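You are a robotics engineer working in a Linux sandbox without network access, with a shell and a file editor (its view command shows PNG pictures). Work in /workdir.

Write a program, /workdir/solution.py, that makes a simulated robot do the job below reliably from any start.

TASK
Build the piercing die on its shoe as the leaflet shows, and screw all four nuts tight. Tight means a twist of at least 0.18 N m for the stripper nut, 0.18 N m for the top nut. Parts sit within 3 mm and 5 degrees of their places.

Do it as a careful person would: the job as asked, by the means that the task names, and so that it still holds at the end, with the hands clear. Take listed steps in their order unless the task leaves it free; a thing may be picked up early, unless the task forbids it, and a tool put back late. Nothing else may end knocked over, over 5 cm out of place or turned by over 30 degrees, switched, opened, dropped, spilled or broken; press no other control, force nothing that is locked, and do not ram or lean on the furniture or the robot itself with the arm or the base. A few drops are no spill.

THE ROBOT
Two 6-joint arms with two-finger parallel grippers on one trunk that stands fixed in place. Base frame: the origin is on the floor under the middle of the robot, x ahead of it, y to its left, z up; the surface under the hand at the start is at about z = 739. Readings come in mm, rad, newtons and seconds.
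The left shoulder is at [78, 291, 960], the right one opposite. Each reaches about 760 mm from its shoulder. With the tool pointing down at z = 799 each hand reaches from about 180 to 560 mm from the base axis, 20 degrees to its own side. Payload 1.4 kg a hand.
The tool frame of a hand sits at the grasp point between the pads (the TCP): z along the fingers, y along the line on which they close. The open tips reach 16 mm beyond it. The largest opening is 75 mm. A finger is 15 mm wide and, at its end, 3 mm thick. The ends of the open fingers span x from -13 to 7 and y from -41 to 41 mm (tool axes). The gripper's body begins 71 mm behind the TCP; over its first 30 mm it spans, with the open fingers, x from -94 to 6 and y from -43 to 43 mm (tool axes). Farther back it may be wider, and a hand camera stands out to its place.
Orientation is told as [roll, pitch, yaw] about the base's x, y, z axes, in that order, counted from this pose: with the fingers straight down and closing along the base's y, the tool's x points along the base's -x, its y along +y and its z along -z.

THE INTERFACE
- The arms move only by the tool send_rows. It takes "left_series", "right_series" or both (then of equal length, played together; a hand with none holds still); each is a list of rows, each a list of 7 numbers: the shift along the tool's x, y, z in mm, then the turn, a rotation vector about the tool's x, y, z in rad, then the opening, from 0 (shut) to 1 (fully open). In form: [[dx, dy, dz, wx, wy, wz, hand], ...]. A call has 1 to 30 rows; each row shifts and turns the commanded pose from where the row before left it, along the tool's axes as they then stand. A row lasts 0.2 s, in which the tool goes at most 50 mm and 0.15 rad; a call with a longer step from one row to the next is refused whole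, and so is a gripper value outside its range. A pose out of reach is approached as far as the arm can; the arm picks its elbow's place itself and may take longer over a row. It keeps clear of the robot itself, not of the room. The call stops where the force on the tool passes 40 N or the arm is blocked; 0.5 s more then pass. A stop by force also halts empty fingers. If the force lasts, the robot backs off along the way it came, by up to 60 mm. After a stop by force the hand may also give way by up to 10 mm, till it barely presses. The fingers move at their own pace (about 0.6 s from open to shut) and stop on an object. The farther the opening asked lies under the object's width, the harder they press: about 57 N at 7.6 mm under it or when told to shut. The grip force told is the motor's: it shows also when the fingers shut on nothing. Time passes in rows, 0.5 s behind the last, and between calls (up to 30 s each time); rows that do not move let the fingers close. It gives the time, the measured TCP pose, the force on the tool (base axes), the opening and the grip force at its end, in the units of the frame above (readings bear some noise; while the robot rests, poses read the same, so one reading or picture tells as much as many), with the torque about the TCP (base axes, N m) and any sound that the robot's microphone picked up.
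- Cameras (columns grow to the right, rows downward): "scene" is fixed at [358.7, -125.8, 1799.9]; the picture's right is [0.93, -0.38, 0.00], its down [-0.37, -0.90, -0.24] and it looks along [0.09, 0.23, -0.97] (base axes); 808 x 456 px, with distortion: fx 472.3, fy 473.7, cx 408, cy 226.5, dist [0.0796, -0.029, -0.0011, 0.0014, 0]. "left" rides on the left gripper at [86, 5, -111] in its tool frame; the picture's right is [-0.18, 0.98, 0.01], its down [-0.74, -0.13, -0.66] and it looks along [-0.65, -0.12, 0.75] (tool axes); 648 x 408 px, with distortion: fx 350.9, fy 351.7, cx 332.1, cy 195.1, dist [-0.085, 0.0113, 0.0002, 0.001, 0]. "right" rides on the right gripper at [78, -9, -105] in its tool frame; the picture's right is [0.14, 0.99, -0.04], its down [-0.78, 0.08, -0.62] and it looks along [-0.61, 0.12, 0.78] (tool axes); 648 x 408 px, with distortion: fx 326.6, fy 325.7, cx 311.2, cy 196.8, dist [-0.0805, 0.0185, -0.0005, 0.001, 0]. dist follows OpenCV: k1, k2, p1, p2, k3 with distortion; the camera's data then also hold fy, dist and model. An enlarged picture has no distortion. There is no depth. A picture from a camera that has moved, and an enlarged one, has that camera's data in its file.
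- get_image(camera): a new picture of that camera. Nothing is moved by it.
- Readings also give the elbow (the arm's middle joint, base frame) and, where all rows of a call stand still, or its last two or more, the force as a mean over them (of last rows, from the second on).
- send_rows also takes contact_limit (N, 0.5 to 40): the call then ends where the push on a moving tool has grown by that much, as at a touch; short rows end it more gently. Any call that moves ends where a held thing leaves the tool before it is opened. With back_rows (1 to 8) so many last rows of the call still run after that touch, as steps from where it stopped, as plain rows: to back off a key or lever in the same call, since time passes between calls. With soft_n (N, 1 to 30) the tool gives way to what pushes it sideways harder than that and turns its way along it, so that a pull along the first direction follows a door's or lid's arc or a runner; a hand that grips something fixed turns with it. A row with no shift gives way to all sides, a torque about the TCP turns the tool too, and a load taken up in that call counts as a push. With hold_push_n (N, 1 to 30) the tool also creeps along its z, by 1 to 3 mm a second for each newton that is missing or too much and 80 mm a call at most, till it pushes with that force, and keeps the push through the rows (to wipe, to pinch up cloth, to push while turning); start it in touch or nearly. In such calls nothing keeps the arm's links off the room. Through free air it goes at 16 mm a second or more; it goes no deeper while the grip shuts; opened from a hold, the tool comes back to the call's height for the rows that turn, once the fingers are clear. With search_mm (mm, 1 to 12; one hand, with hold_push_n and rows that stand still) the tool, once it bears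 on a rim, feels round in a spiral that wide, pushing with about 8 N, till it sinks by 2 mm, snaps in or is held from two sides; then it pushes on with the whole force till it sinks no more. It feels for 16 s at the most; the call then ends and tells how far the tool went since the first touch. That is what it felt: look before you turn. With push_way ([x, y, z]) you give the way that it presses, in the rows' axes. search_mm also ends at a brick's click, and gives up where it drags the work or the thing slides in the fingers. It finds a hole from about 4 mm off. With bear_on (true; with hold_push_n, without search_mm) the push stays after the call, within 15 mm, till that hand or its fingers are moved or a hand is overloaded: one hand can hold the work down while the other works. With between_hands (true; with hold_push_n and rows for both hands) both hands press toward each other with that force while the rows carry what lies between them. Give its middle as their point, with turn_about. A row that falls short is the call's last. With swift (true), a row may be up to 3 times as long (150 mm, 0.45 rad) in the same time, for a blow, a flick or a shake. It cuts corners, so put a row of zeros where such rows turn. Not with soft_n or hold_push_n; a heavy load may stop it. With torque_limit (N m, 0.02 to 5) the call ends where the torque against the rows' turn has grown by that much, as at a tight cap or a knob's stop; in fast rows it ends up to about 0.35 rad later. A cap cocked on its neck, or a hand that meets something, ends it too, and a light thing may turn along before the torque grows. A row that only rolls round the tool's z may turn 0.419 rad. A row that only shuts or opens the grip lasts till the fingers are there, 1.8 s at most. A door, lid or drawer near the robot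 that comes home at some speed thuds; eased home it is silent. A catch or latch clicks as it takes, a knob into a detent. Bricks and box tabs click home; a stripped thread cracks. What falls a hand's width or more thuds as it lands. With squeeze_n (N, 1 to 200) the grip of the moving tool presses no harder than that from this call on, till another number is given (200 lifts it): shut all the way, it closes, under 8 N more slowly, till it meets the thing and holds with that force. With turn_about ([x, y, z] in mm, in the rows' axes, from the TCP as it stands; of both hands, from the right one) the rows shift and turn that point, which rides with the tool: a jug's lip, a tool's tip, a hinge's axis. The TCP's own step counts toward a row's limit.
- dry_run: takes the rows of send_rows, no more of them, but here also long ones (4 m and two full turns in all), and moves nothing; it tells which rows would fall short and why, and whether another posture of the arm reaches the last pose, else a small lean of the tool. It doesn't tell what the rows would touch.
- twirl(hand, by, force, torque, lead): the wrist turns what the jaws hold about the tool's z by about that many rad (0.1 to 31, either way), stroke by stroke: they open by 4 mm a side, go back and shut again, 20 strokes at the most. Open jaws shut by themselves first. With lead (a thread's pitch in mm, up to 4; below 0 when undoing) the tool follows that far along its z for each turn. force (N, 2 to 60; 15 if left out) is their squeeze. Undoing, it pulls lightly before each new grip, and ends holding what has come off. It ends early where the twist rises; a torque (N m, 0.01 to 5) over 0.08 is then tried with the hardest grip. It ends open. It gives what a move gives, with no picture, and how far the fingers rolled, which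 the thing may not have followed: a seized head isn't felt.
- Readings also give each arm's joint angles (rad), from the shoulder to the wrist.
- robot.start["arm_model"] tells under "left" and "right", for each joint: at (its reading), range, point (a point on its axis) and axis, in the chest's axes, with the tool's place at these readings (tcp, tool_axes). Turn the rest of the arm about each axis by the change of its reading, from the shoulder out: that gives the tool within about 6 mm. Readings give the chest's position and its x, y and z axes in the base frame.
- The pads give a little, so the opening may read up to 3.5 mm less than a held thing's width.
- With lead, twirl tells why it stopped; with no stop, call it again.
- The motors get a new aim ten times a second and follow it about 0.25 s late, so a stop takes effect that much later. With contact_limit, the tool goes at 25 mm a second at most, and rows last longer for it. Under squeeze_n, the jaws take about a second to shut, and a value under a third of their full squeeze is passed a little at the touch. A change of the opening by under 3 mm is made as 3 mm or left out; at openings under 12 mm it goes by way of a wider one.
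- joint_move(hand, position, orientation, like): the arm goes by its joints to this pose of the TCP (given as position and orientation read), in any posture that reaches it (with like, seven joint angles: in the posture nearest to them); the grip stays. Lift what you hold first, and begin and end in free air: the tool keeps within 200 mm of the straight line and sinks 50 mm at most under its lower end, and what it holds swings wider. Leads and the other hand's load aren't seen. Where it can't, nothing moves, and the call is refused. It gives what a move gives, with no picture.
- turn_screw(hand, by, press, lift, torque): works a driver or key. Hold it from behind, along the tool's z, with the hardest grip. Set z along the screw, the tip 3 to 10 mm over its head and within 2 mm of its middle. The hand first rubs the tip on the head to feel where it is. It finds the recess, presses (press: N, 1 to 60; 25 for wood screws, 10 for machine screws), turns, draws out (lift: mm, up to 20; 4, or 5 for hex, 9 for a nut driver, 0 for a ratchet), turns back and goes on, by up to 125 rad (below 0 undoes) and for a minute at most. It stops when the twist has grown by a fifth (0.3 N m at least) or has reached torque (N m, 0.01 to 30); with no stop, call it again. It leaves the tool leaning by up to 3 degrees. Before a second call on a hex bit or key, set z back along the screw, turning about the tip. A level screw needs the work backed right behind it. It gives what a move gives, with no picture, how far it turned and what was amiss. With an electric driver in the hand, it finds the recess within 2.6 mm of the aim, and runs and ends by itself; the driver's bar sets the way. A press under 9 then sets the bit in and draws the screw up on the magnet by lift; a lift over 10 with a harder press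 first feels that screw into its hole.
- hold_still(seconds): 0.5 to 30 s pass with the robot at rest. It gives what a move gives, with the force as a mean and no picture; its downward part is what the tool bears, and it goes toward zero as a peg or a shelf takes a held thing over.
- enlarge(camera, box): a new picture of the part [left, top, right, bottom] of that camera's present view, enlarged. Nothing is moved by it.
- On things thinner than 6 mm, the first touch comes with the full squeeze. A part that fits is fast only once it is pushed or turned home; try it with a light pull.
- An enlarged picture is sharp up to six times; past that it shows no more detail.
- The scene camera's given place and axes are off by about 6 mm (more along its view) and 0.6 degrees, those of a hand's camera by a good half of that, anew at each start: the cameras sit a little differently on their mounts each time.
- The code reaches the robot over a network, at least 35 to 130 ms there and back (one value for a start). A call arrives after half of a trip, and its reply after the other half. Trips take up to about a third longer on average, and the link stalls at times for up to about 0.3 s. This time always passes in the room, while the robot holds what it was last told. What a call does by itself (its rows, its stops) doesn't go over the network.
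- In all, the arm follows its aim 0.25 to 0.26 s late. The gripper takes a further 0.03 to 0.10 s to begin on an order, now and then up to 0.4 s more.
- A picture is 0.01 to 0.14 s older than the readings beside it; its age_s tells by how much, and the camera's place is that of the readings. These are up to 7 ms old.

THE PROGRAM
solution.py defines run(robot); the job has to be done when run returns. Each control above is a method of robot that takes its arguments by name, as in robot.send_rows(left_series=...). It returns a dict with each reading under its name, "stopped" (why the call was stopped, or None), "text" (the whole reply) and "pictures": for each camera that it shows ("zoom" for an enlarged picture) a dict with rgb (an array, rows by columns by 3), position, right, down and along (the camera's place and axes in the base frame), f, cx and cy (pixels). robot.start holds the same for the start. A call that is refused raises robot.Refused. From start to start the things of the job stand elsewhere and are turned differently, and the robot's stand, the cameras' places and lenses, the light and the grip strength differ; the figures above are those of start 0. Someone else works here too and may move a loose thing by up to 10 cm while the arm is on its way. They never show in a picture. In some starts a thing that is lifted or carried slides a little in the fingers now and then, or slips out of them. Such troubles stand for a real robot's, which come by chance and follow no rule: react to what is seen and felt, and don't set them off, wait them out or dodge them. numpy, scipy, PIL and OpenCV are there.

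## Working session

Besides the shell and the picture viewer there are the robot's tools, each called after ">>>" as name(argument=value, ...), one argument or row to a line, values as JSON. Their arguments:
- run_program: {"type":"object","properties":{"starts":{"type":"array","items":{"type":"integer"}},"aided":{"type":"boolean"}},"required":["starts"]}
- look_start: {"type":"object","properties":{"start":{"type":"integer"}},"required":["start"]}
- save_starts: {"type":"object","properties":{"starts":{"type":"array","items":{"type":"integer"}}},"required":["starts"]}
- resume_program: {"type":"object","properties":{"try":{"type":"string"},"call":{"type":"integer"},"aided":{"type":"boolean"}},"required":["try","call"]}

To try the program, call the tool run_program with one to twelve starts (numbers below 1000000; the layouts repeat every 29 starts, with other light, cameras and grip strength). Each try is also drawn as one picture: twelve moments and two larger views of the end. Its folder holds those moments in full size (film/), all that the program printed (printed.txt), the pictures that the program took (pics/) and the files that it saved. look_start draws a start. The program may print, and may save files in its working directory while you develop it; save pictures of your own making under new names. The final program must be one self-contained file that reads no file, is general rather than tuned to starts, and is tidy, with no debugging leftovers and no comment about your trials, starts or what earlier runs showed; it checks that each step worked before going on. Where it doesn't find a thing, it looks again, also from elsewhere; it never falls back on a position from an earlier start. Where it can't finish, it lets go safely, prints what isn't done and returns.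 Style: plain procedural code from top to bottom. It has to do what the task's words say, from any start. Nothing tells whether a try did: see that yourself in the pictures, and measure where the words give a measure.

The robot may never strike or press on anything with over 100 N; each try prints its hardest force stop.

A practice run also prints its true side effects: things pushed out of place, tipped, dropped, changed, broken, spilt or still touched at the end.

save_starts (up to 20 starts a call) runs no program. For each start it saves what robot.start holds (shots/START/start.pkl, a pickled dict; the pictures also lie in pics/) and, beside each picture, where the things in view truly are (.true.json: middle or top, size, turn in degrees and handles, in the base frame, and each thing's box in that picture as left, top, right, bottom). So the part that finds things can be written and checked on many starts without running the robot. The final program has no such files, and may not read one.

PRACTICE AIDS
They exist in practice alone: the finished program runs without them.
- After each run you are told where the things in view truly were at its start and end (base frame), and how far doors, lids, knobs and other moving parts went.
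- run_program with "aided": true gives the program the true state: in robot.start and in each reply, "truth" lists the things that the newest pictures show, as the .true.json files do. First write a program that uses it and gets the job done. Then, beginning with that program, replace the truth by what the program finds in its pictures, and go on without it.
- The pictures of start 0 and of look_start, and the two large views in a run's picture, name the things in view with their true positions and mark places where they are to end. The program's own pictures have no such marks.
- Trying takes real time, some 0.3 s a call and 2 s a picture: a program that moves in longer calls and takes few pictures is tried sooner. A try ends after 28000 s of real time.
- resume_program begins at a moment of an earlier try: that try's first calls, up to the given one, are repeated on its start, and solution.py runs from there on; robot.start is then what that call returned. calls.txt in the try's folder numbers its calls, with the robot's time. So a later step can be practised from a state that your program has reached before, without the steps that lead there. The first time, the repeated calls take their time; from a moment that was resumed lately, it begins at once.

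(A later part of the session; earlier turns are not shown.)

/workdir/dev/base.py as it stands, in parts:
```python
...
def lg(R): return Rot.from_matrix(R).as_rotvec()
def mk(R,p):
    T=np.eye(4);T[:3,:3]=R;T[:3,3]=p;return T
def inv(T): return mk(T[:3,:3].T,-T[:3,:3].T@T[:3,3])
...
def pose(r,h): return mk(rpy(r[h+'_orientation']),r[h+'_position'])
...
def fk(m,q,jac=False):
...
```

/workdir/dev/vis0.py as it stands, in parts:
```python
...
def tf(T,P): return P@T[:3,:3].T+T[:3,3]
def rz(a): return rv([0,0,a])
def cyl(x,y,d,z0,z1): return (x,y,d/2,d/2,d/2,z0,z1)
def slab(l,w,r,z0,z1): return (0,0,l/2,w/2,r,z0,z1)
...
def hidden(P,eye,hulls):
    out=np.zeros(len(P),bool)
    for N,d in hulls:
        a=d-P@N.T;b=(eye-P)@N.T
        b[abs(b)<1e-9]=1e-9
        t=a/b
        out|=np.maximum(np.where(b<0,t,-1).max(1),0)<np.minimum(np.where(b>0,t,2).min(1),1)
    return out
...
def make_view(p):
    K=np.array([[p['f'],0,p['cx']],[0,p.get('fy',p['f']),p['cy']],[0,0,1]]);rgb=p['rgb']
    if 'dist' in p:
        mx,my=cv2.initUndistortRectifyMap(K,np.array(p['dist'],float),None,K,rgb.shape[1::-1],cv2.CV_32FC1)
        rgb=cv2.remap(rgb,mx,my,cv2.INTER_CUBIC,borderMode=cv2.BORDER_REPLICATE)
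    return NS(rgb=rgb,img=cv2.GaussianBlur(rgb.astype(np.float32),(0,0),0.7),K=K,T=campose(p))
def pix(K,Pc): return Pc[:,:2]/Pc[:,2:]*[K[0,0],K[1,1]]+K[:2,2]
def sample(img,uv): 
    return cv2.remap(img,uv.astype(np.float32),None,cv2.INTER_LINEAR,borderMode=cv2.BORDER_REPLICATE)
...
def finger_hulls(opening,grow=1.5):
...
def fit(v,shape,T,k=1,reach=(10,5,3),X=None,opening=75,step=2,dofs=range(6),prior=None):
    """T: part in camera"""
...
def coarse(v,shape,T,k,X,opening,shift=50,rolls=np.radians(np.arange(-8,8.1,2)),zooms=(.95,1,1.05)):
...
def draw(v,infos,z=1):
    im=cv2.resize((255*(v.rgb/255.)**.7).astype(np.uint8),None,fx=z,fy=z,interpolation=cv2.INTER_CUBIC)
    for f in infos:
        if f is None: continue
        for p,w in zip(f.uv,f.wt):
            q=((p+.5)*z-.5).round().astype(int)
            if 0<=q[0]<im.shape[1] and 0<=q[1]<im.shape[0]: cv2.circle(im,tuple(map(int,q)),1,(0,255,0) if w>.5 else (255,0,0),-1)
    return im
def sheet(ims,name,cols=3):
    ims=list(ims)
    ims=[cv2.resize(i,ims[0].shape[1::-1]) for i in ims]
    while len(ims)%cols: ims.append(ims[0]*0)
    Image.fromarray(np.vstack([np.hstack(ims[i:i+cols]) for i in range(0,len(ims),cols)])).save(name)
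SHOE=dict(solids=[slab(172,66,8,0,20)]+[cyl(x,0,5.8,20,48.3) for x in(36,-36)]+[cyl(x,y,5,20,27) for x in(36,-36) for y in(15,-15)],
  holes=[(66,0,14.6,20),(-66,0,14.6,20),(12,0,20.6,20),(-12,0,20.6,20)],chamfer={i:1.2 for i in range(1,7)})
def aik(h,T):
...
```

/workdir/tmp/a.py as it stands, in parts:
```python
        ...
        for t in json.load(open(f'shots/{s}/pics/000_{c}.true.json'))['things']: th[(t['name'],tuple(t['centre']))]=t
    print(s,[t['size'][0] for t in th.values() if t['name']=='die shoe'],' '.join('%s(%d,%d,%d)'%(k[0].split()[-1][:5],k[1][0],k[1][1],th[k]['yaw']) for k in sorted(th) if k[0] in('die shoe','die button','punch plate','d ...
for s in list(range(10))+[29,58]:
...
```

```bash
cd /workdir; grep -m2 OFF runs/009_start4/printed.txt; grep -m2 OFF runs/009_start7/printed.txt;  cat > tmp/cal1.py <<'EOF'
exec(open('/workdir/dev/vis0.py').read())
out={}
def small(v,z):
    w=NS(**vars(v));w.rgb=cv2.resize(v.rgb,None,fx=1/z,fy=1/z,interpolation=cv2.INTER_AREA);w.img=cv2.GaussianBlur(w.rgb.astype(np.float32),(0,0),.7)
    w.K=v.K.copy();w.K[:2,2]+=.5;w.K[:2]/=z;w.K[:2,2]-=.5;return w
for s in (4,7,11):
    d=pickle.load(open(f'runs/009_start{s}/d.pkl','rb'))
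    sh=d['start']['truth'][0];k=sh['size'][0]/172
    S=mk(rz(np.radians(sh['yaw'])),sh['centre'][:2]+[sh['foot_top_z'][0]])
    ims=[];out[s]=dict(S=S,k=k,model=d['start']['arm_model'],obs=[])
    for j,l in enumerate(d['log']):
        if l['i']!=0: continue
        h=l['h'];v=make_view(l['pic']);X=inv(pose(l['r'],h))@v.T;op=l['r'][h+'_opening']
        T=coarse(small(v,2),SHOE,inv(v.T)@S,k,X,op)
        T,f=fit(v,SHOE,T,k,X=X,opening=op,reach=(16,10,5,3))
        if f is None: continue
        out[s]['obs'].append(dict(h=h,T=T,X=X,r=l['r'],C=l['C'],score=f.score,n=len(f.uv),A=f.A,j=j,**({'back':l['back']} if 'back' in l else {})))
        ims.append(draw(v,[f]))
    sheet(ims[1:50:9],f'tmp/c{s}.png')
    if s!=4:
      last=None
      for name in dict(d['fine']):
        P=np.array([r['left_position'] for n,r in d['fine'] if n==name]);
        if last is None:last=P[0]
        print(name,*[''.join('%5.1f'%a for a in (P-last)[:,i])+' |' for i in range(3)]);last=P[-1]
pickle.dump(out,open('tmp/cal1.pkl','wb'))
EOF
python3 tmp/cal1.py;python3 tmp/cal2.py tmp/cal1.pkl 1| sed 's/  */ /g' | grep -v -e gain -e off
```

```text
OFF [-14.944   0.97   -1.7  ] [ 0.609  1.1    0.609  1.432  1.571 -0.004] None clock: 104.6
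OFF [-15.344  -2.53   -2.5  ] [0.644 0.921 0.948 1.273 1.571 0.032] None clock: 106.7
OFF [10.56  -5.965 -0.823] [0.549 0.917 0.811 1.484 1.664 0.61 ] None clock: 37.6
OFF [ 6.363 -6.818 -3.225] [0.67  0.876 0.936 1.499 1.894 1.566] None clock: 73.2
tiny   0.0  0.0  0.0  0.0  0.0  0.0  0.0  0.0  0.0  0.0 |   0.0  0.0  0.0  0.0  0.0  0.0  0.0  0.0  0.0  0.0 |   0.0  0.0  0.0  0.0  0.0  0.0  0.0  0.0  0.0  0.0 |
z.2   0.0 -1.0 -2.1 -3.8 -3.2 -3.2 -3.2 -3.3 -2.9 -2.9 |   0.0 -0.6 -0.9  0.7  0.6  0.6  0.6  0.5  0.3  0.3 |   0.0 -1.3 -1.9 -5.1 -4.8 -4.8 -4.8 -5.2 -4.8 -4.8 |
z.2x5  -0.9 -0.4 -0.3 -0.7  0.2  0.0 -1.6 -0.6 -0.5 -0.5 |   0.3  0.0  0.0  0.7  0.1 -0.1  0.4  0.6 -0.2  0.4 |  -2.7 -3.9 -3.9 -6.9 -6.1 -6.2 -9.5 -9.7-10.4-12.7 |
x.2   0.1  0.1  0.1  0.1 -0.5 -0.5 -0.7 -0.9 -0.9 -0.9 |  -0.4 -0.4 -0.4 -0.4  0.2  0.2 -0.3 -0.5 -0.5 -0.5 |   0.0  0.0  0.0  0.0 -0.1 -0.1 -0.2 -0.3 -0.3 -0.3 |
x-.2   0.0 -1.4 -1.1 -0.3 -0.3 -0.3  1.0  1.0  1.0  2.9 |   0.0  0.0  0.3  0.4  0.4  0.4  0.3  0.3  0.3  0.1 |   0.0 -0.2 -0.3  0.4  0.4  0.4  1.2  1.2  1.2  2.7 |
y.2   0.0  0.0  0.1  0.1 -2.4 -1.9 -1.8 -1.8 -0.7 -0.6 |   0.0  0.0  0.1  0.1  1.5  0.4  0.6  0.6  0.9  1.2 |   0.0  0.0  0.0  0.0 -2.0 -1.5 -1.6 -1.6 -1.1 -1.0 |
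y-.2+rest  -0.9 -0.9 -0.9 -0.9 -0.9 -0.5 -0.5 -0.9 -0.9 -0.9 |   0.3  0.2  0.2  0.2  0.2 -0.7 -0.7 -0.9 -0.9 -1.7 |  -0.6 -0.8 -0.8 -0.8 -0.8 -0.1 -0.1 -0.4 -0.4 -0.6 |
zero   0.0  0.0  0.0  0.0  0.0  0.0  0.0  0.0  0.0  0.0 |   0.0  0.0  0.0  0.0  0.0  0.0  0.0  0.0  0.0  0.0 |   0.0  0.0  0.0  0.0  0.0  0.0  0.0  0.0  0.0  0.0 |
tiny   0.0  0.0  0.0  0.0  0.0  0.0  0.0  0.0  0.0  0.0 |   0.0  0.0  0.0  0.0  0.0  0.0  0.0  0.0  0.0  0.0 |   0.0  0.0  0.0  0.0  0.0  0.0  0.0  0.0  0.0  0.0 |
z.2   0.0  0.0  0.0  0.0 -0.2 -0.2 -0.2  0.0  0.0  0.0 |   0.0  0.0  0.0  0.0  0.2  0.2  0.2  0.4  0.4  0.4 |   0.0  0.0  0.0  0.0 -0.3 -0.3 -0.3 -0.4 -0.4 -0.4 |
z.2x5   0.0  0.4 -0.2 -0.1  0.4  0.0  0.0  0.3  0.2 -0.4 |  -0.4 -0.3  0.0 -0.5 -0.2 -0.2 -0.2  0.1 -0.1  0.3 |  -0.1 -1.0 -2.5 -3.3 -3.4 -5.9 -5.9 -6.9 -8.0 -9.8 |
x.2   0.0  0.0  0.0  0.1 -0.7 -1.9 -1.7 -1.8 -1.8 -2.7 |   0.0  0.0  0.0 -1.0 -0.5  0.1  0.0 -0.2 -0.2 -0.3 |   0.0  0.0  0.0 -0.1 -0.8 -2.2 -2.5 -2.5 -2.5 -3.5 |
x-.2   0.7  0.7  0.7  0.7  2.4  2.5  2.5  2.5  4.1  4.1 |  -0.2 -0.2 -0.2 -0.2 -0.6 -0.6 -0.6 -0.6 -0.9 -0.9 |   0.4  0.4  0.4  0.4  1.6  1.6  1.6  1.6  2.9  2.9 |
y.2   0.0  0.0  0.3 -0.4 -0.5 -0.4 -0.3 -0.3 -0.3 -0.3 |   0.0  0.0  0.7  1.1  1.2  1.4  1.4  1.4  1.4  1.4 |   0.0  0.0 -0.1 -0.6 -0.7 -0.6 -0.6 -0.6 -0.6 -0.6 |
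y-.2+rest   0.0  0.0  0.0  0.2  0.2  0.2  0.2  0.9  0.9  0.9 |   0.0  0.0  0.0 -0.3 -0.3 -0.3 -0.3 -1.3 -1.3 -1.3 |   0.0  0.0  0.0  0.2  0.2  0.2  0.2  1.0  1.0  1.0 |
zero   0.0  0.0  0.0  0.0  0.0  0.0  0.0  0.0  0.0  0.0 |   0.0  0.0  0.0  0.0  0.0  0.0  0.0  0.0  0.0  0.0 |   0.0  0.0  0.0  0.0  0.0  0.0  0.0  0.0  0.0  0.0 |
4 l 32 +grav [0.76 0.91 0.8 0.32 0.44 0.16] [-0.3 1.5 -3.7 1.6 1.8 -0.8] [-0.4 -1.2 3.7] [-0.2 -0.3 0. ] [-0. -0.07 0.59 0.17 -0.92 0.29]
 [30, 0, 0, 0] [-0.26 -1.46 1.17 -0.43 0.11 -0.17] [ 12. -114. 223. -112. 17. 117.]
 [-30, 0, 0, 0] [-0.28 1.1 -0.23 -0.23 0.36 0.06] [ 13. -127. 232. -127. 19. 136.]
 [0, 30, 0, 0] [-0.77 0.03 -0.21 -0.32 0.27 -0.04] [ 15. -126. 231. -126. 19. 120.]
 [0, -30, 0, 0] [ 0.58 -0.36 1.29 -0.44 0.07 -0.02] [ 16. -115. 227. -115. 19. 139.]
 [0, 0, 30, 0] [ 0.56 0.13 1.38 -0.46 0.12 0.06] [ 14. -117. 223. -109. 18. 137.]
 [0, 0, -20, 0] [-0.09 0.52 1.23 -0.29 0.27 -0.02] [ 13. -128. 249. -130. 18. 134.]
 [0, 0, 0, 0.3] [-1.58 -0.69 -0.05 -0.24 0.4 -0.28] [ 13. -125. 224. -117. 19. 136.]
 [0, 0, 0, -0.3] [ 0.42 0.56 0.24 -0.28 0.17 0.07] [ 16. -117. 221. -117. 20. 122.]
4 l 32 +grav+dq [0.68 0.88 0.66 0.31 0.46 0.16] [-0.3 1.6 -3.9 1.7 1.8 -0.6] [-0.4 -1.1 4.1] [-0.1 -0.3 0. ] [ 0. -0.08 0.63 -0.06 -0.88 0.23 0.18 0.08 0.12 0.18 0.31 0.05]
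4 r 30 +grav [0.76 0.72 0.65 0.24 0.28 0.16] [ 1.5 -2.6 2.1 -4.5 1.6 -1.4] [ 4.8 -0.7 2.1] [-0.4 0.2 -0. ] [ 0. 0.08 0.03 -0.37 0.32 0.54]
 [30, 0, 0, 0] [ 0.96 -0.41 0.87 0.13 -0.01 -0.14] [-123. -203. 600. -587. -164. 334.]
 [-30, 0, 0, 0] [-0.88 1.03 -0.64 -0. 0.26 0.11] [-124. -214. 600. -599. -157. 354.]
 [0, 30, 0, 0] [ 0.8 0.08 0.81 0.25 0.02 -0.04] [-126. -205. 600. -588. -158. 351.]
 [0, -30, 0, 0] [-1.04 1.05 -0.56 -0.11 0.33 0.11] [-123. -214. 600. -594. -158. 335.]
 [0, 0, 30, 0] [-1.35 1.61 -0.54 -0. 0.28 0.17] [-128. -215. 600. -581. -159. 335.]
 [0, 0, -20, 0] [ 1.15 -0.25 1.07 0.2 0.07 -0.13] [-127. -205. 600. -594. -159. 337.]
 [0, 0, 0, 0.3] [ 0.12 0.12 -0.5 0.11 0.23 -0.11] [-125. -211. 600. -598. -157. 332.]
 [0, 0, 0, -0.3] [ 0.78 -0.58 -0.45 0.02 0.18 -0.15] [-121. -215. 600. -595. -158. 357.]
4 r 30 +grav+dq [0.74 0.7 0.53 0.24 0.29 0.15] [ 1.6 -2.5 0.1 -4.2 1.8 -0.7] [ 4.8 -1.1 2.6] [-0.4 0.3 -0. ] [-0. 0.1 0.33 -0.58 0.36 0.43 0.02 0.09 0.06 0.04 -0.02 -0.01]
7 l 32 +grav [0.96 0.88 0.8 0.39 0.25 0.19] [-1.2 2.3 -2.8 4.3 0.9 -0.1] [ 1.1 1.5 -2.2] [ 0.1 0. -0. ] [ 0. -0.07 0.2 0.79 -0.97 0.28]
 [30, 0, 0, 0] [-0.63 -1.31 0.69 -0.14 -0.39 -0.07] [ 2. 9. -10. 8. 2. -8.]
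 [-30, 0, 0, 0] [-1.16 1.21 -0.9 -0.07 -0.09 0.11] [ 5. -8. 1. -3. 2. 13.]
 [0, 30, 0, 0] [-0.82 0.71 -0.83 0. -0.07 0.05] [ 1. -2. -11. 2. 2. -12.]
 [0, -30, 0, 0] [ 0.34 0.49 0.55 -0.33 -0.37 0.08] [ 4. 6. -9. 10. 2. 13.]
 [0, 0, 30, 0] [ 0.63 0.53 0.13 -0.27 -0.37 0.06] [ 2. 7. -8. 6. 2. 10.]
 [0, 0, -20, 0] [-0.32 1.15 0.67 -0.2 -0.19 0.05] [ 1. 6. -4. -2. 2. 8.]
 [0, 0, 0, 0.3] [-1.3 -0.84 0.07 -0.14 -0.16 -0.26] [-1. 6. -9. 4. 2. 9.]
 [0, 0, 0, -0.3] [ 0.57 0.75 0.27 -0.21 -0.27 0.15] [ 1. 7. -10. 8. 1. -12.]
7 l 32 +grav+dq [0.87 0.78 0.66 0.39 0.22 0.17] [-1.3 2.1 -3.3 4.2 0.8 -0.2] [ 1.1 1.5 -2.1] [ 0.1 0.1 -0. ] [ 0. -0.06 0.32 0.76 -0.68 0.22 0.97 0.55 -0.14 -0.06 -0.13 0.07]
7 r 30 +grav [0.95 0.81 0.82 0.37 0.17 0.23] [-0.9 1.6 -3.6 3.5 0.7 -1. ] [ 0.4 0.5 -2. ] [ 0.3 0.5 -0. ] [ 0. -0.01 0.28 0.78 -0.22 0.43]
 [30, 0, 0, 0] [-0.49 0.85 0.65 0.42 -0.15 -0.05] [ 24. -319. 600. -315. 23. -42.]
 [-30, 0, 0, 0] [-0.94 -0.29 -1.08 0.18 0.1 -0.1 ] [ 25. -327. 600. -324. 22. -21.]
 [0, 30, 0, 0] [-0.26 0.57 0.5 0.54 -0.08 -0.09] [ 28. -320. 600. -313. 21. -19.]
 [0, -30, 0, 0] [-0.74 -0.66 -0.87 0.14 0.11 -0.17] [ 27. -328. 600. -323. 23. -39.]
 [0, 0, 30, 0] [ 0.24 -0.08 0.55 0.38 -0.12 -0.26] [ 26. -319. 600. -315. 22. -38.]
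 [0, 0, -20, 0] [ 0.26 -0.52 0.52 0.34 -0.09 -0.25] [ 26. -320. 600. -325. 23. -38.]
 [0, 0, 0, 0.3] [ 0.24 -0.77 -0.21 0.35 -0.04 -0.3 ] [ 26. -324. 600. -320. 22. -40.]
 [0, 0, 0, -0.3] [-1.93 0.42 -0.97 0.19 0.1 0.15] [ 26. -329. 600. -322. 22. -21.]
7 r 30 +grav+dq [0.87 0.74 0.79 0.38 0.18 0.2 ] [-0.9 1.6 1.3 3. 0.7 -1.3] [ 0.4 0.9 -1.8] [ 0.3 0.5 -0. ] [ 0. -0.04 -0.39 0.67 -0.27 0.1 -0.04 0.02 0.01 0.03 0.18 0.3 ]
11 l 32 +grav [0.7 0.82 0.86 0.27 0.36 0.17] [ 1.6 -2.2 -0.2 -3.3 1.9 1. ] [-2.2 -2.6 1.8] [ 0.1 -0.4 0. ] [ 0. 0.13 0.21 -0.06 0.25 0.29]
 [30, 0, 0, 0] [-0.48 -1.56 0.46 -0.33 -0.03 -0.19] [ -0. 11. -13. 17. 11. -6.]
 [-30, 0, 0, 0] [ 0.14 0.35 -0.56 -0.26 0.15 -0.03] [ 2. -3. -1. -2. 10. 12.]
 [0, 30, 0, 0] [-0.95 -0.75 -0.63 -0.31 0.16 -0.2 ] [-0. -4. 0. -1. 10. -6.]
 [0, -30, 0, 0] [ 0.66 -0.06 0.48 -0.41 -0.02 -0.04] [2. 4. 2. 3. 9. 8.]
 [0, 0, 30, 0] [ 0.65 0.23 -0.29 -0.2 0.01 0.02] [ 2. -7. 0. 6. 11. 8.]
 [0, 0, -20, 0] [ 0.73 0.26 0.32 -0.27 -0.05 0.02] [ 2. 3. 3. -8. 11. 8.]
 [0, 0, 0, 0.3] [-0.78 -1.63 0.29 -0.32 0. -0.33] [-1. -4. 11. -5. 7. 10.]
 [0, 0, 0, -0.3] [ 0.45 0.65 -0.15 -0.28 0.11 0.04] [ 1. -4. 4. -4. 7. -11.]
11 l 32 +grav+dq [0.58 0.61 0.76 0.22 0.36 0.15] [ 1.6 -2.7 1.1 -3.2 2. 1.1] [-2.3 -2.4 2.7] [ 0.2 -0.4 -0. ] [-0. 0.16 -0.02 0.12 0.27 0.41 2.06 0.5 0.21 0.13 0.35 -0.02]
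11 r 30 +grav [0.7 0.73 0.68 0.27 0.27 0.15] [-0.5 -0.6 0.3 -0.6 -1.2 -2.6] [-2.3 -5. 3.7] [ 0.3 0.2 -0. ] [-0. 0.05 0.08 0.57 0.26 0.1 ]
 [30, 0, 0, 0] [-0.43 1.69 0.48 0.53 -0.14 0.23] [ 1. 5. 6. -1. 9. -4.]
 [-30, 0, 0, 0] [-0.67 -0.32 -0.59 0.18 0.14 0.13] [ 0. -15. 26. -21. 9. 12.]
 [0, 30, 0, 0] [0.96 0.03 0.72 0.3 0.05 0.04] [ 2. 4. 5. 2. 9. 12.]
 [0, -30, 0, 0] [-1.2 0.39 -0.55 0.23 0.11 0.16] [ 1. -11. 18. -18. 9. -4.]
 [0, 0, 30, 0] [-0.32 1.54 0.49 0.43 -0.09 0.17] [ 1. -4. 20. -7. 9. -3.]
 [0, 0, -20, 0] [-0.61 0.33 0.78 0.3 0. 0.16] [ -0. -5. 25. -20. 9. -5.]
 [0, 0, 0, 0.3] [-0.03 -0.85 -0.01 0.24 0.19 -0.03] [ 0. -0. 1. -6. 7. -6.]
 [0, 0, 0, -0.3] [-1.65 1.05 -0.59 0.27 0.2 0.35] [ -2. 5. -12. 2. 7. 11.]
11 r 30 +grav+dq [0.61 0.68 0.6 0.23 0.27 0.14] [-0.5 -1. -0.1 -0.2 -1.2 -2.5] [-2.4 -5. 4.2] [ 0.3 0.2 -0. ] [0. 0.07 0.11 0.51 0.14 0.04 0.86 0.41 0.28 0.27 0.42 0.27]
```

```bash
cd /workdir; cat > tmp/shp.py <<'EOF'
exec(open('/workdir/dev/vis0.py').read())
from scipy.optimize import least_squares
import sys
exec(open('/workdir/tmp/shapes.py').read())
def small(v,z):
    w=NS(**vars(v));w.rgb=cv2.resize(v.rgb,None,fx=1/z,fy=1/z,interpolation=cv2.INTER_AREA);w.img=cv2.GaussianBlur(w.rgb.astype(np.float32),(0,0),.7)
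    w.K=v.K.copy();w.K[:2,2]+=.5;w.K[:2]/=z;w.K[:2,2]-=.5;return w
cal=pickle.load(open('tmp/cal1.pkl','rb'))
res={};ims={}
for s in (4,7,11):
    d=pickle.load(open(f'runs/009_start{s}/d.pkl','rb'));o=cal[s];k=o['k'];tr=d['start']['truth']
    for h in('left','right'):
        m=o['model'][h];ob=[b for b in o['obs'] if b['h']==h and b['n']>300 and b['score']>.45]
        X=np.mean([b['X'] for b in ob],0);X[:3,:3]=Rot.from_matrix(X[:3,:3]).as_matrix()
        def cam(z,q): return mk(rz(z[9]),z[6:9]*300)@fk(m,q+z[:6])@mk(np.eye(3),z[10:13]*300)@X
        qs=[aik(h,pose(b['r'],h)) for b in ob]
        def rs(z):
            r=[]
            for b,q in zip(ob[:22],qs):
                D=cam(z,q)@b['T'];r.append(np.r_[D[:3,3]-o['S'][:3,3],np.degrees(lg(D[:3,:3]@o['S'][:3,:3].T))*2])
            return np.r_[np.ravel(r),z*20]
        z=least_squares(rs,np.zeros(13),x_scale=.01,max_nfev=4).x
        for j,l in enumerate(d['log']):
            if l['h']!=h or l['i']<0 or (l['i']==0 and j%3): continue
            t=tr[l['i']];nm=t['name'];sp=SH[nm]
            W=mk(rz(np.radians(t['yaw'])),t['centre'][:2]+[t['foot_top_z'][0]])
            if nm in('guide pillar','headed punch'):
                a,b=[np.array(u['centre']) for u in tr if u['name']==nm];W=mk(rz(np.arctan2(*(a-b)[1::-1])),np.r_[(a+b)[:2]/2,o['S'][2,3]])
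            v=make_view(l['pic']);T=inv(cam(z,aik(h,pose(l['r'],h))))@W
            if hidden(tf(X,T[None,:3,3]),X[:3,3],finger_hulls(75,3))[0]: continue
            T=coarse(small(v,v.K[0,0]/400),sp,T,k,X,75,shift=10,rolls=[0],zooms=[1])
            zf=v.K[0,0]/330
            rnd=nm in('die button','die spring','top nut','stripper nut')
            dofs=[0,1,2] if rnd else [0,1,2,5] if nm=='strip guide' else range(6)
            T,f=fit(v,sp,T,k,X=X,reach=(4*zf,2.5*zf,1.8*zf),dofs=dofs,step=1 if rnd or nm=='strip guide' else 2)
            if f is None or f.score<.3: continue
            f.dofs=list(dofs);f.k=k;f.eye=inv(T)[:3,3]
            res.setdefault(nm,[]).append(f);ims.setdefault(nm,[]).append((-len(f.uv)/f.mm.mean(),draw(v,[f])))
for nm,F in res.items():
    sp=SH[nm];al=sp.get('alias',{})
    groups=sorted({al.get(g,g) for f in F for g in f.G});A=0;B=0
    for f in F:
        Js=np.zeros((len(f.G),2*len(groups)))
        for i,g in enumerate(f.G):
            p=f.P[i]/f.k
            if g[0]=='h': c=np.array(sp['holes'][int(g[1:])][:2])
            else:
                x,y,a,b,r,_,_=sp['solids'][int(g[1:])];c=np.clip(p[:2],[x-a+r,y-b+r],[x+a-r,y+b-r])
            n=p[:2]-c;n/=np.linalg.norm(n);gi=groups.index(al.get(g,g))
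            Js[i,2*gi]=f.g[i,:2]@n*f.k;Js[i,2*gi+1]=f.g[i,2]*f.k
        Jp=np.c_[f.g,np.cross(f.P,f.g)][:,f.dofs];w=np.sqrt(f.wt)*f.mm
        Js*=w[:,None];Jp*=w[:,None];y=f.res*w
        Q=np.linalg.qr(Jp)[0];Js-=Q@(Q.T@Js);A=A+Js.T@Js;B=B+Js.T@y
    pr=np.ones(len(B))*.3
    for g in sp.get('fix',['t0']):
        pr[2*groups.index(g)+1]=1e6
        if nm not in('die shoe','punch plate','guide pillar','headed punch'): pr[2*groups.index(g)]=1e6
    x=np.linalg.solve(A+np.diag(pr),B)
    sup={g:np.mean(np.concatenate([f.wt[[al.get(a,a)==g for a in f.G]] for f in F])) for g in groups}
    print(nm,len(F),'%.2f'%np.mean([f.score for f in F]),' '.join('%s[%.2f,%.2f|%.1f]'%(g,x[2*i],x[2*i+1],sup[g]) for i,g in enumerate(groups)))
sheet([sorted(v,key=lambda a:a[0])[int(sys.argv[1])][1] for v in ims.values()],'tmp/a.png')
EOF
cat > tmp/shapes.py <<'EOF'
SH={
'die shoe':dict(solids=[slab(172,66,8,0,20)]+[cyl(x,0,5.8,20,48.3) for x in(36,-36)]+[cyl(x,y,5,20,27) for x in(36,-36) for y in(15,-15)],
  holes=[(66,0,14.6,20),(-66,0,14.6,20),(12,0,20.6,20),(-12,0,20.6,20)],chamfer={i:1.2 for i in range(1,7)},alias={**{a+'2':a+'1' for a in 'tbs'},**{a+b:a+'3' for a in 'tbs' for b in '456'},'h1':'h0','h3':'h2'}),
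'punch plate':dict(solids=[slab(172,50,8,0,16)]+[cyl(x,0,5.8,16,34) for x in(36,-36)],holes=[(66,0,14.6,16),(-66,0,14.6,16),(12,0,8.6,16),(-12,0,8.6,16)],chamfer={1:1.2,2:1.2},alias={**{a+'2':a+'1' for a in 'tbs'},'h1':'h0','h3':'h2'}),
'stripper plate':dict(solids=[slab(88,44,3,0,8)],holes=[(36,0,6.8,8),(-36,0,6.8,8),(12,0,8.6,8),(-12,0,8.6,8)],alias={'h1':'h0','h3':'h2'}),
'backing plate':dict(solids=[slab(96,38,4,0,10),cyl(0,0,18,10,20)],holes=[(36,0,6.8,10),(-36,0,6.8,10)],chamfer={1:1},alias={'h1':'h0'}),
'strip guide':dict(solids=[slab(16,44,1.5,0,11)],holes=[(0,0,6.8,11),(0,15,5.8,11),(0,-15,5.8,11)],alias={'h2':'h1'}),
'die button':dict(solids=[cyl(0,0,19.8,0,16)],holes=[(0,0,8.6,16)]),
'die spring':dict(solids=[cyl(0,0,24.6,0,50)],holes=[(0,0,15,50)]),
'stripper nut':dict(solids=[cyl(0,0,23.4,4,14),cyl(0,0,16,0,4)],holes=[(0,0,6.8,14)]),
'top nut':dict(solids=[cyl(0,0,25.4,4,14),cyl(0,0,16,0,4)],holes=[(0,0,6.8,14)]),
'guide pillar':dict(solids=[slab(98,44,3,0,32)]+[cyl(x,0,13.8,32,100) for x in(27,-27)],holes=[],chamfer={1:1.5,2:1.5},alias={a+'2':a+'1' for a in 'tbs'}),
'headed punch':dict(solids=[slab(94,44,3,0,30)]+[cyl(x,0,7.8,30,62) for x in(25,-25)]+[cyl(x,0,12.8,62,67) for x in(25,-25)],holes=[],alias={**{a+'2':a+'1' for a in 'tbs'},**{a+'4':a+'3' for a in 'tbs'}}),
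}
EOF
time python3 tmp/shp.py 0
```

```text
die shoe 63 0.78 b0[0.48,1.62|0.6] b1[0.05,0.09|0.7] b3[-0.04,0.43|0.7] h0[-0.04,-0.01|0.8] h2[0.06,0.02|0.8] s0[-0.12,-0.01|0.7] s1[0.06,-0.02|0.7] s3[-0.02,-0.01|0.8] t0[-0.21,-0.00|0.8] t1[0.09,-0.45|0.3] t3[0.14,0.05|0.7]
punch plate 6 0.78 b0[-0.03,0.20|0.5] b1[0.06,0.12|0.7] h0[-0.06,-0.08|0.8] h2[-0.06,-0.12|0.8] s0[-0.03,-0.01|0.7] s1[0.04,-0.00|0.7] t0[-0.12,-0.00|0.8] t1[0.20,0.12|0.5]
backing plate 5 0.80 b0[-0.01,-0.42|0.8] b1[-0.23,-0.14|0.5] h0[-0.09,0.02|0.8] s0[-0.02,-0.00|0.9] s1[-0.02,-0.00|0.7] t0[-0.00,0.00|0.8] t1[-0.00,-0.52|0.6]
strip guide 11 0.83 b0[-0.00,0.23|0.7] h0[0.03,-0.20|0.8] h1[0.02,-0.02|0.8] s0[0.05,0.00|0.8] t0[-0.00,-0.00|0.8]
guide pillar 9 0.59 b0[-0.06,-0.28|0.6] b1[0.06,0.10|0.3] s0[0.06,0.01|0.3] s1[0.01,0.00|0.8] t0[0.04,0.00|0.4] t1[0.07,0.08|0.5]
die spring 6 0.49 b0[-0.02,0.28|0.6] h0[-0.07,-0.05|0.5] s0[0.09,0.00|0.7] t0[0.00,-0.00|0.5]
stripper nut 6 0.50 b0[0.00,0.11|0.5] b1[-0.08,0.04|0.4] h0[0.01,-0.03|0.9] s0[0.16,-0.00|0.7] t0[0.00,-0.00|0.6]
top nut 3 0.54 b0[-0.07,-0.09|0.5] h0[0.10,-0.19|0.8] s0[0.20,-0.00|0.8] t0[-0.00,0.00|0.6]
stripper plate 5 0.75 b0[0.21,0.23|0.8] h0[0.04,-0.10|0.6] h2[0.05,-0.11|0.7] s0[0.10,-0.00|0.7] t0[-0.00,-0.00|0.7]
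die button 10 0.91 b0[0.01,0.14|0.8] h0[-0.01,-0.11|0.8] s0[0.08,-0.00|0.8] t0[0.00,-0.00|0.8]
headed punch 11 0.46 b0[0.11,0.08|0.7] b1[0.00,-0.08|0.4] b3[-0.03,0.06|0.6] s0[0.08,-0.01|0.4] s1[0.02,-0.07|0.6] s3[0.02,0.04|0.6] t0[0.04,-0.00|0.5] t3[0.02,0.16|0.6]
real	0m7.069s
user	0m6.963s
sys	0m0.304s
```

View /workdir/tmp/a.png

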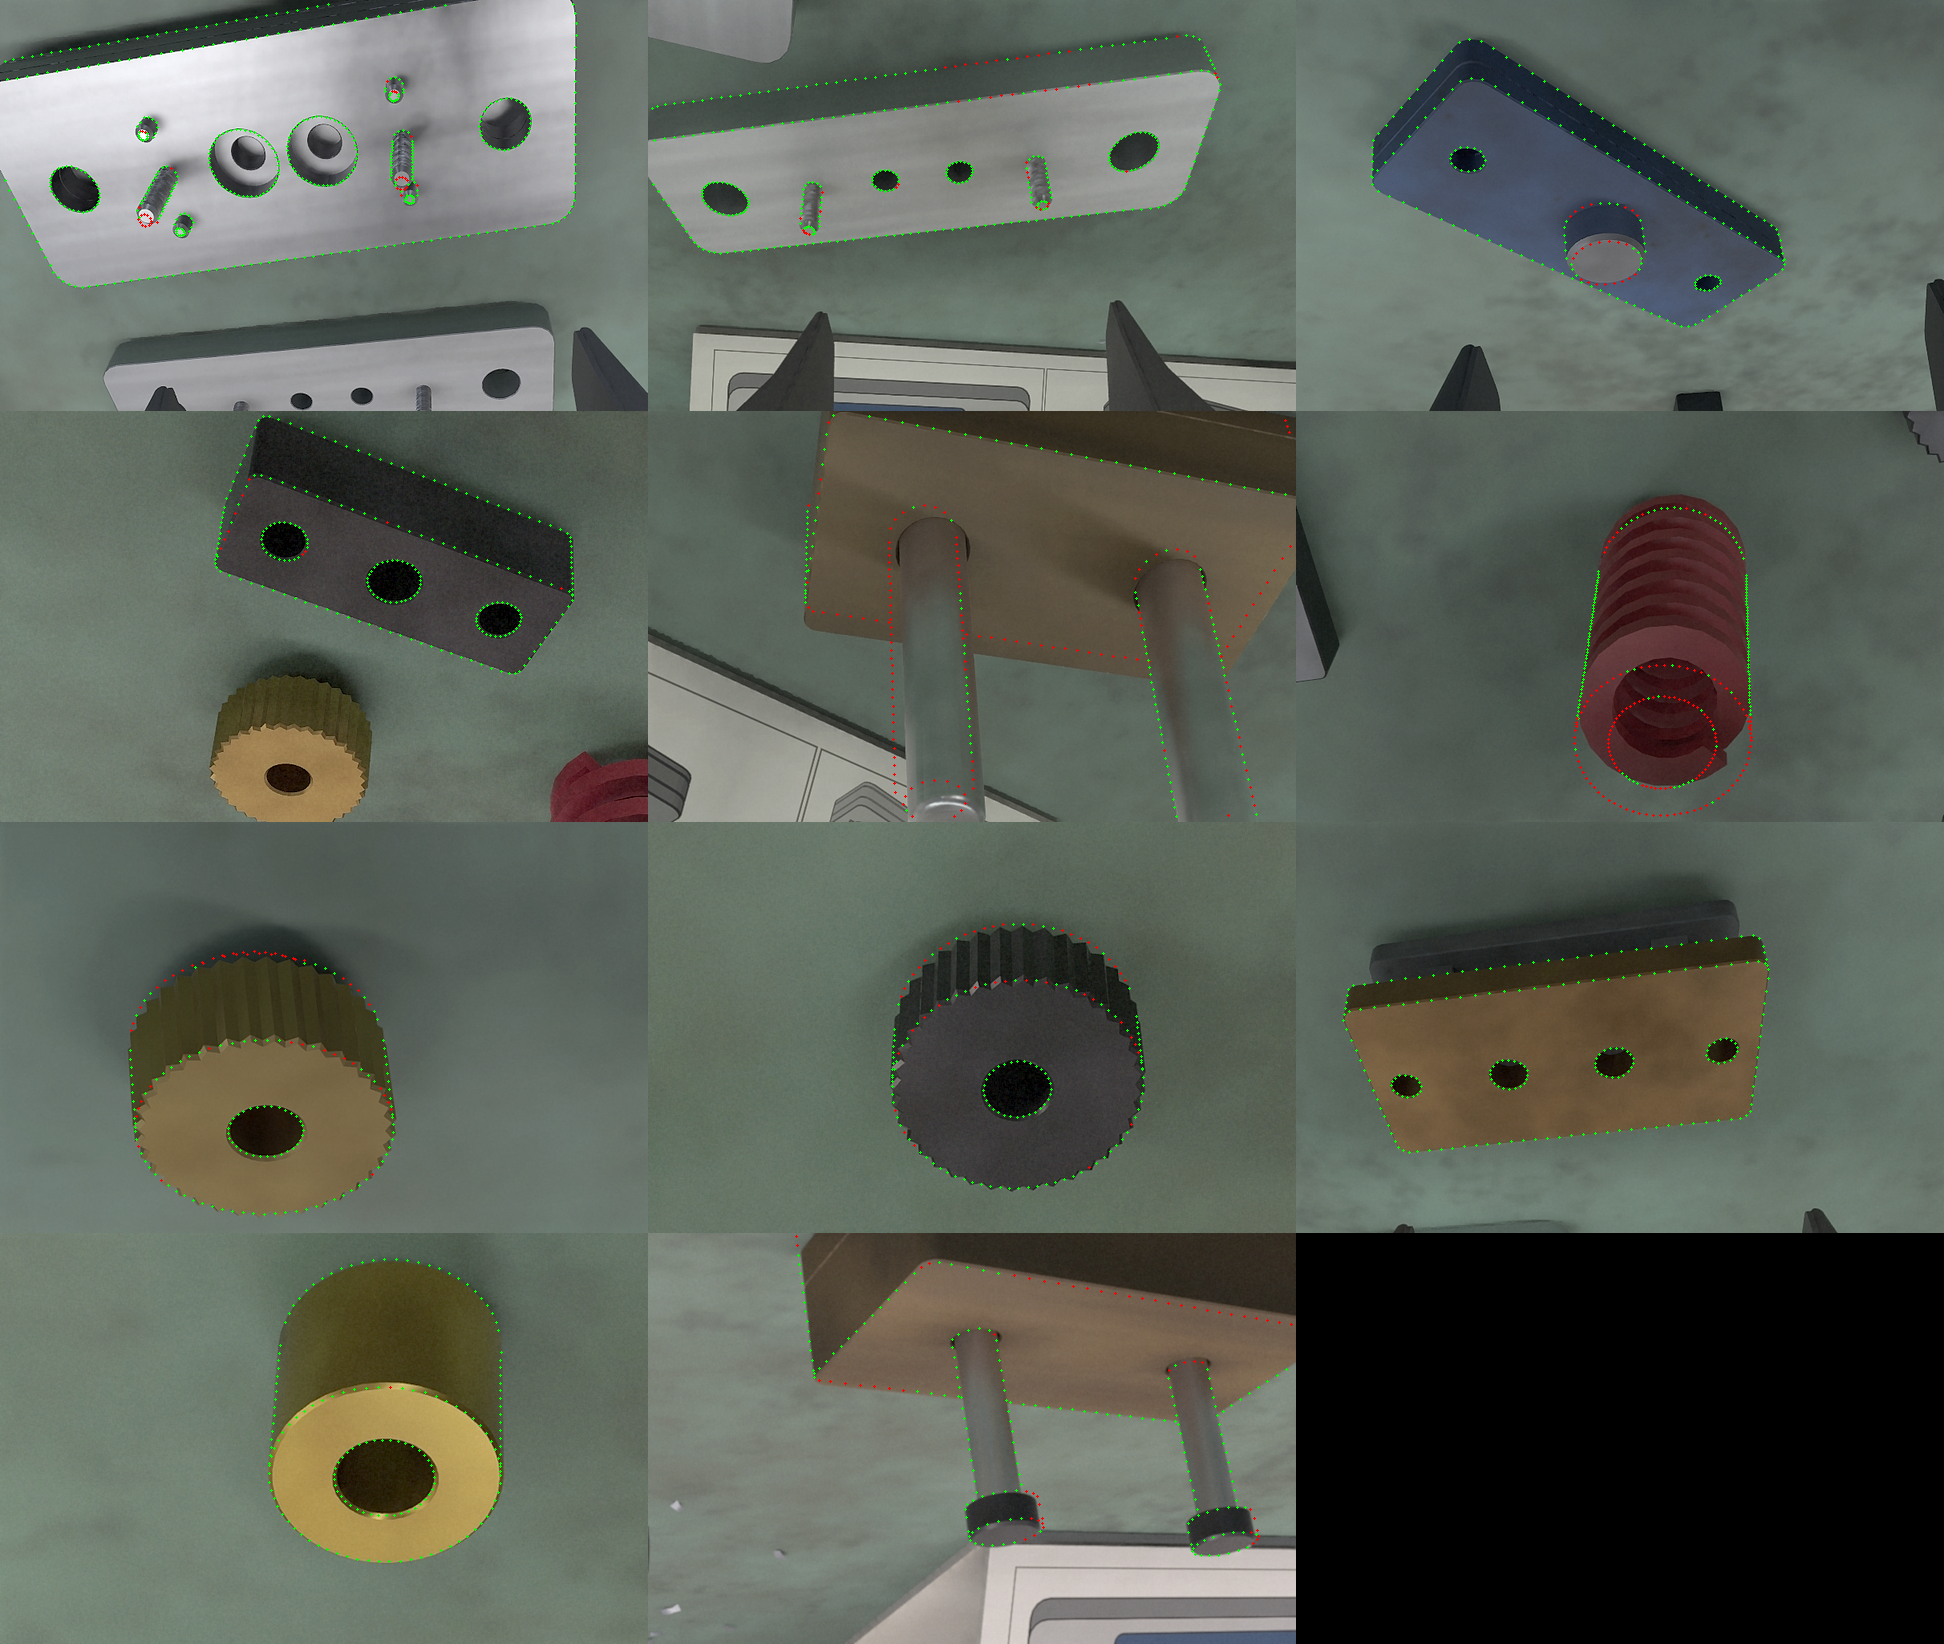

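```bash
cd /workdir; python3 - <<'EOF'
s=open('tmp/shapes.py').read()
a,b=s.split("'punch plate'",1)
a=a.replace(',20)',',22)').replace(',20,48.3',',22,48.3').replace(',20,27',',22,29')
s=a+"'punch plate'"+b
s=s.replace("slab(98,44,3,0,32)","slab(102,44,3,0,32)").replace("slab(94,44,3,0,30)","slab(94,44,3,0,30)")
open('tmp/shapes.py','w').write(s)
s=open('dev/vis0.py').read()
s=s.replace("slab(172,66,8,0,20)","slab(172,66,8,0,22)").replace(",20,48.3",",22,48.3").replace(",20,27)",",22,29)").replace(".6,20)",".6,22)")
open('dev/vis0.py','w').write(s)
EOF
python3 tmp/cal1.py >/dev/null;python3 tmp/cal2.py tmp/cal1.pkl | sed 's/  */ /g' | grep -v -e dq -e gain; python3 tmp/shp.py 2
cat > tmp/rack.py <<'EOF'
exec(open('/workdir/dev/vis0.py').read())
from scipy.optimize import minimize
ims=[]
for nm,top,sep in(('guide pillar',100,27),('headed punch',67,25)):
  V=[]
  for s in(4,13,12,9):
    d=pickle.load(open(f'runs/006_start{s}/d.pkl','rb'));tr=d['start']['truth'];k=tr[0]['size'][0]/172
    I=[i for i,u in enumerate(tr) if u['name']==nm];a,b=[np.array(tr[i]['centre']) for i in I]
    W=mk(rz(np.arctan2(*(a-b)[1::-1])),np.r_[(a+b)[:2]/2,tr[0]['foot_top_z'][0]])
    v=make_view(d['zs'][I[0]]);V.append((v,W,k))
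  def shape(L,Wd,H):
    if top==100: return dict(solids=[slab(L,Wd,3,0,H)]+[cyl(x,0,13.8,H,100) for x in(27,-27)],holes=[],chamfer={1:1.5,2:1.5})
    return dict(solids=[slab(L,Wd,3,0,H)]+[cyl(x,0,7.8,H,62) for x in(25,-25)]+[cyl(x,0,12.8,62,67) for x in(25,-25)],holes=[])
  for v,W,k in V:
    best=(0,)
    T0=coarse(v,shape(98,44,30),inv(v.T)@W,k,None,0,shift=80,rolls=[0],zooms=[1])
    x=[100 if top==100 else 94,44,30]
    for it in range(2):
      for j,rg in((2,range(24,38,2)),(0,range(90,110,2)),(1,range(40,52,2))):
        for a in rg:
            y=list(x);y[j]=a
            T,f=fit(v,shape(*y),T0,k,reach=(8,4,3))
            if f.score>best[0]: best=(f.score,y,f)
        x=best[1]
    print(nm,best[:2]);ims.append(draw(v,[best[2]])[:,150:650])
sheet(ims,'tmp/b.png',4)
EOF
python3 tmp/rack.py
```

```text
4 l 32 off [0.79 0.88 0.75 0.21 0.31 0.15] [-0.4 -0.3 0.9 1.4 1.7 -1. ] [-0.6 -1.6 3.7] [-0.3 -0.2 0. ] []
4 l 32 +grav [0.74 0.88 0.7 0.25 0.28 0.15] [-0.3 1.3 -3.1 1.8 1.8 -0.9] [-0.6 -1.4 3.7] [-0.2 -0.2 0. ] [ 0. -0.05 0.47 0.33 -0.67 0.19]
4 r 30 off [0.73 0.72 0.68 0.19 0.15 0.17] [ 1.5 -0.5 0.9 -4.4 1.6 -1.1] [ 4.6 -0.9 2.2] [-0.3 0.3 -0. ] []
4 r 30 +grav [0.72 0.71 0.57 0.22 0.22 0.18] [ 1.5 -2.7 2.1 -4.3 1.5 -1.3] [ 4.6 -0.8 1.2] [-0.4 0.3 -0. ] [ 0. 0.11 -0.01 -0.2 0.19 0.56]
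7 l 32 off [1.21 0.87 0.79 0.32 0.22 0.17] [-1.4 0.4 0.5 3.5 0.8 -0. ] [ 1.3 1.5 -2.8] [ 0.1 -0. -0. ] []
7 l 32 +grav [0.94 0.93 0.74 0.28 0.22 0.18] [-1.2 2.2 -2.8 4.7 0.9 -0.1] [ 1.3 1.7 -1.9] [ 0.2 -0.1 -0. ] [ 0. -0.07 0.14 0.94 -1.02 0.27]
7 r 30 off [1.13 0.8 0.77 0.2 0.18 0.17] [-0.8 0.2 0. 3.1 0.8 -1.3] [ 0. 0.3 -4.7] [ 0.1 0.5 -0. ] []
7 r 30 +grav [0.92 0.78 0.76 0.27 0.13 0.17] [-0.9 1.8 -3.3 3.6 0.8 -1.1] [ 0.4 0.3 -3.3] [ 0.2 0.5 -0. ] [ 0. -0.02 0.2 0.75 -0.69 0.4 ]
11 l 32 off [0.74 0.79 0.71 0.25 0.26 0.16] [ 1.4 -0. 0. -3.4 1.8 0.7] [-2.1 -3. 2.5] [ 0.1 -0.4 0. ] []
11 l 32 +grav [0.7 0.82 0.7 0.26 0.24 0.16] [ 1.5 -2.4 -0.1 -3.2 1.8 1. ] [-2.3 -2.8 1.7] [ 0. -0.4 0. ] [0. 0.14 0.17 0.06 0.19 0.29]
11 r 30 off [0.71 0.8 0.69 0.23 0.21 0.14] [-0.5 0. 1.2 -1. -1.2 -2.7] [-2.3 -4.7 1.3] [ 0.3 0.1 -0. ] []
11 r 30 +grav [0.71 0.74 0.6 0.21 0.18 0.14] [-0.5 -0.5 0.5 -0.4 -1.2 -2.7] [-2.1 -4.8 3.3] [ 0.4 0.1 -0. ] [0. 0.04 0. 0.64 0.05 0.16]
die shoe 63 0.82 b0[-0.08,0.14|0.8] b1[0.05,0.10|0.7] b3[-0.02,0.46|0.7] h0[-0.04,-0.01|0.8] h2[0.04,0.05|0.8] s0[-0.13,-0.00|0.7] s1[0.07,0.00|0.7] s3[-0.02,0.00|0.8] t0[-0.23,-0.00|0.8] t1[0.25,0.13|0.6] t3[0.15,0.05|0.7]
punch plate 6 0.78 b0[-0.04,0.20|0.5] b1[0.06,0.12|0.7] h0[-0.06,-0.09|0.8] h2[-0.06,-0.12|0.8] s0[-0.03,-0.01|0.7] s1[0.04,-0.01|0.7] t0[-0.12,-0.00|0.8] t1[0.20,0.12|0.5]
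backing plate 5 0.80 b0[-0.01,-0.41|0.8] b1[-0.22,-0.11|0.5] h0[-0.09,0.02|0.8] s0[-0.02,-0.00|0.9] s1[-0.02,-0.00|0.7] t0[-0.00,0.00|0.8] t1[-0.00,-0.52|0.6]
strip guide 11 0.87 b0[-0.01,0.23|0.8] h0[0.04,-0.19|0.8] h1[0.00,-0.01|0.8] s0[0.06,-0.00|0.8] t0[-0.00,-0.00|0.8]
guide pillar 8 0.57 b0[0.13,-0.34|0.5] b1[0.09,0.08|0.3] s0[0.21,0.01|0.4] s1[0.03,-0.02|0.8] t0[0.08,-0.00|0.4] t1[0.05,0.32|0.5]
die spring 6 0.52 b0[0.02,0.32|0.6] h0[-0.06,-0.05|0.5] s0[0.09,-0.00|0.7] t0[0.00,-0.00|0.5]
stripper nut 6 0.49 b0[0.03,0.16|0.5] b1[-0.11,0.06|0.3] h0[0.01,-0.02|0.9] s0[0.17,-0.00|0.7] t0[0.00,-0.00|0.6]
top nut 3 0.53 b0[-0.04,-0.03|0.5] h0[0.10,-0.18|0.8] s0[0.21,-0.00|0.7] t0[-0.00,0.00|0.6]
stripper plate 5 0.75 b0[0.21,0.22|0.8] h0[0.04,-0.10|0.6] h2[0.05,-0.11|0.7] s0[0.10,-0.00|0.7] t0[-0.00,-0.00|0.7]
die button 10 0.92 b0[0.02,0.14|0.8] h0[-0.02,-0.09|0.8] s0[0.08,0.00|0.8] t0[0.00,-0.00|0.8]
headed punch 11 0.51 b0[0.12,-0.10|0.6] b1[0.03,-0.05|0.4] b3[-0.02,0.06|0.7] s0[0.13,-0.01|0.4] s1[0.04,-0.07|0.6] s3[0.03,0.02|0.7] t0[0.14,-0.00|0.5] t3[0.05,0.23|0.6]
guide pillar (np.float64(0.6380040635757827), [94, 44, 28])
guide pillar (np.float64(0.5636924004347799), [94, 44, 28])
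guide pillar (np.float64(0.6937690583003637), [106, 46, 26])
guide pillar (np.float64(0.6556388218779378), [100, 44, 26])
headed punch (np.float64(0.8209751366222463), [96, 50, 28])
headed punch (np.float64(0.761302152584986), [96, 48, 30])
headed punch (np.float64(0.6276900127073566), [98, 44, 24])
headed punch (np.float64(0.6035083389646784), [104, 44, 24])
```

```bash
cd /workdir; cat > tmp/fing.py <<'EOF'
exec(open('/workdir/dev/vis0.py').read())
ims=[]
for s,h,n in((4,'left',2),(11,'right',0),(7,'left',4),(11,'left',2)):
    d=pickle.load(open(f'runs/009_start{s}/d.pkl','rb'))
    l=[l for l in d['log'] if l['i']<0 and l['h']==h][n]
    v=make_view(l['pic'] if n else l['full']);X=inv(pose(l['r'],h))@v.T
    Y,Z=np.meshgrid(np.arange(-75,75,1/6),np.arange(25,-85,-1/6))
    P=np.stack([0*Y+6,Y,Z],-1).reshape(-1,3)
    im=sample(v.rgb,pix(v.K,tf(inv(X),P)).reshape(Y.shape+(2,)))
    im=(255*(im/255)**.55).astype(np.uint8)
    for y in range(-70,71,10):
        for z in range(-80,21,10): cv2.circle(im,((y+75)*6,(25-z)*6),2,(255,255,0) if y and z else (255,0,0),-1)
    print(l['r'][h+'_opening']);ims.append(im)
sheet(ims,'tmp/a.png',2)
EOF
python3 tmp/fing.py
```

```text
23.1
75.0
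0.0
23.1
```

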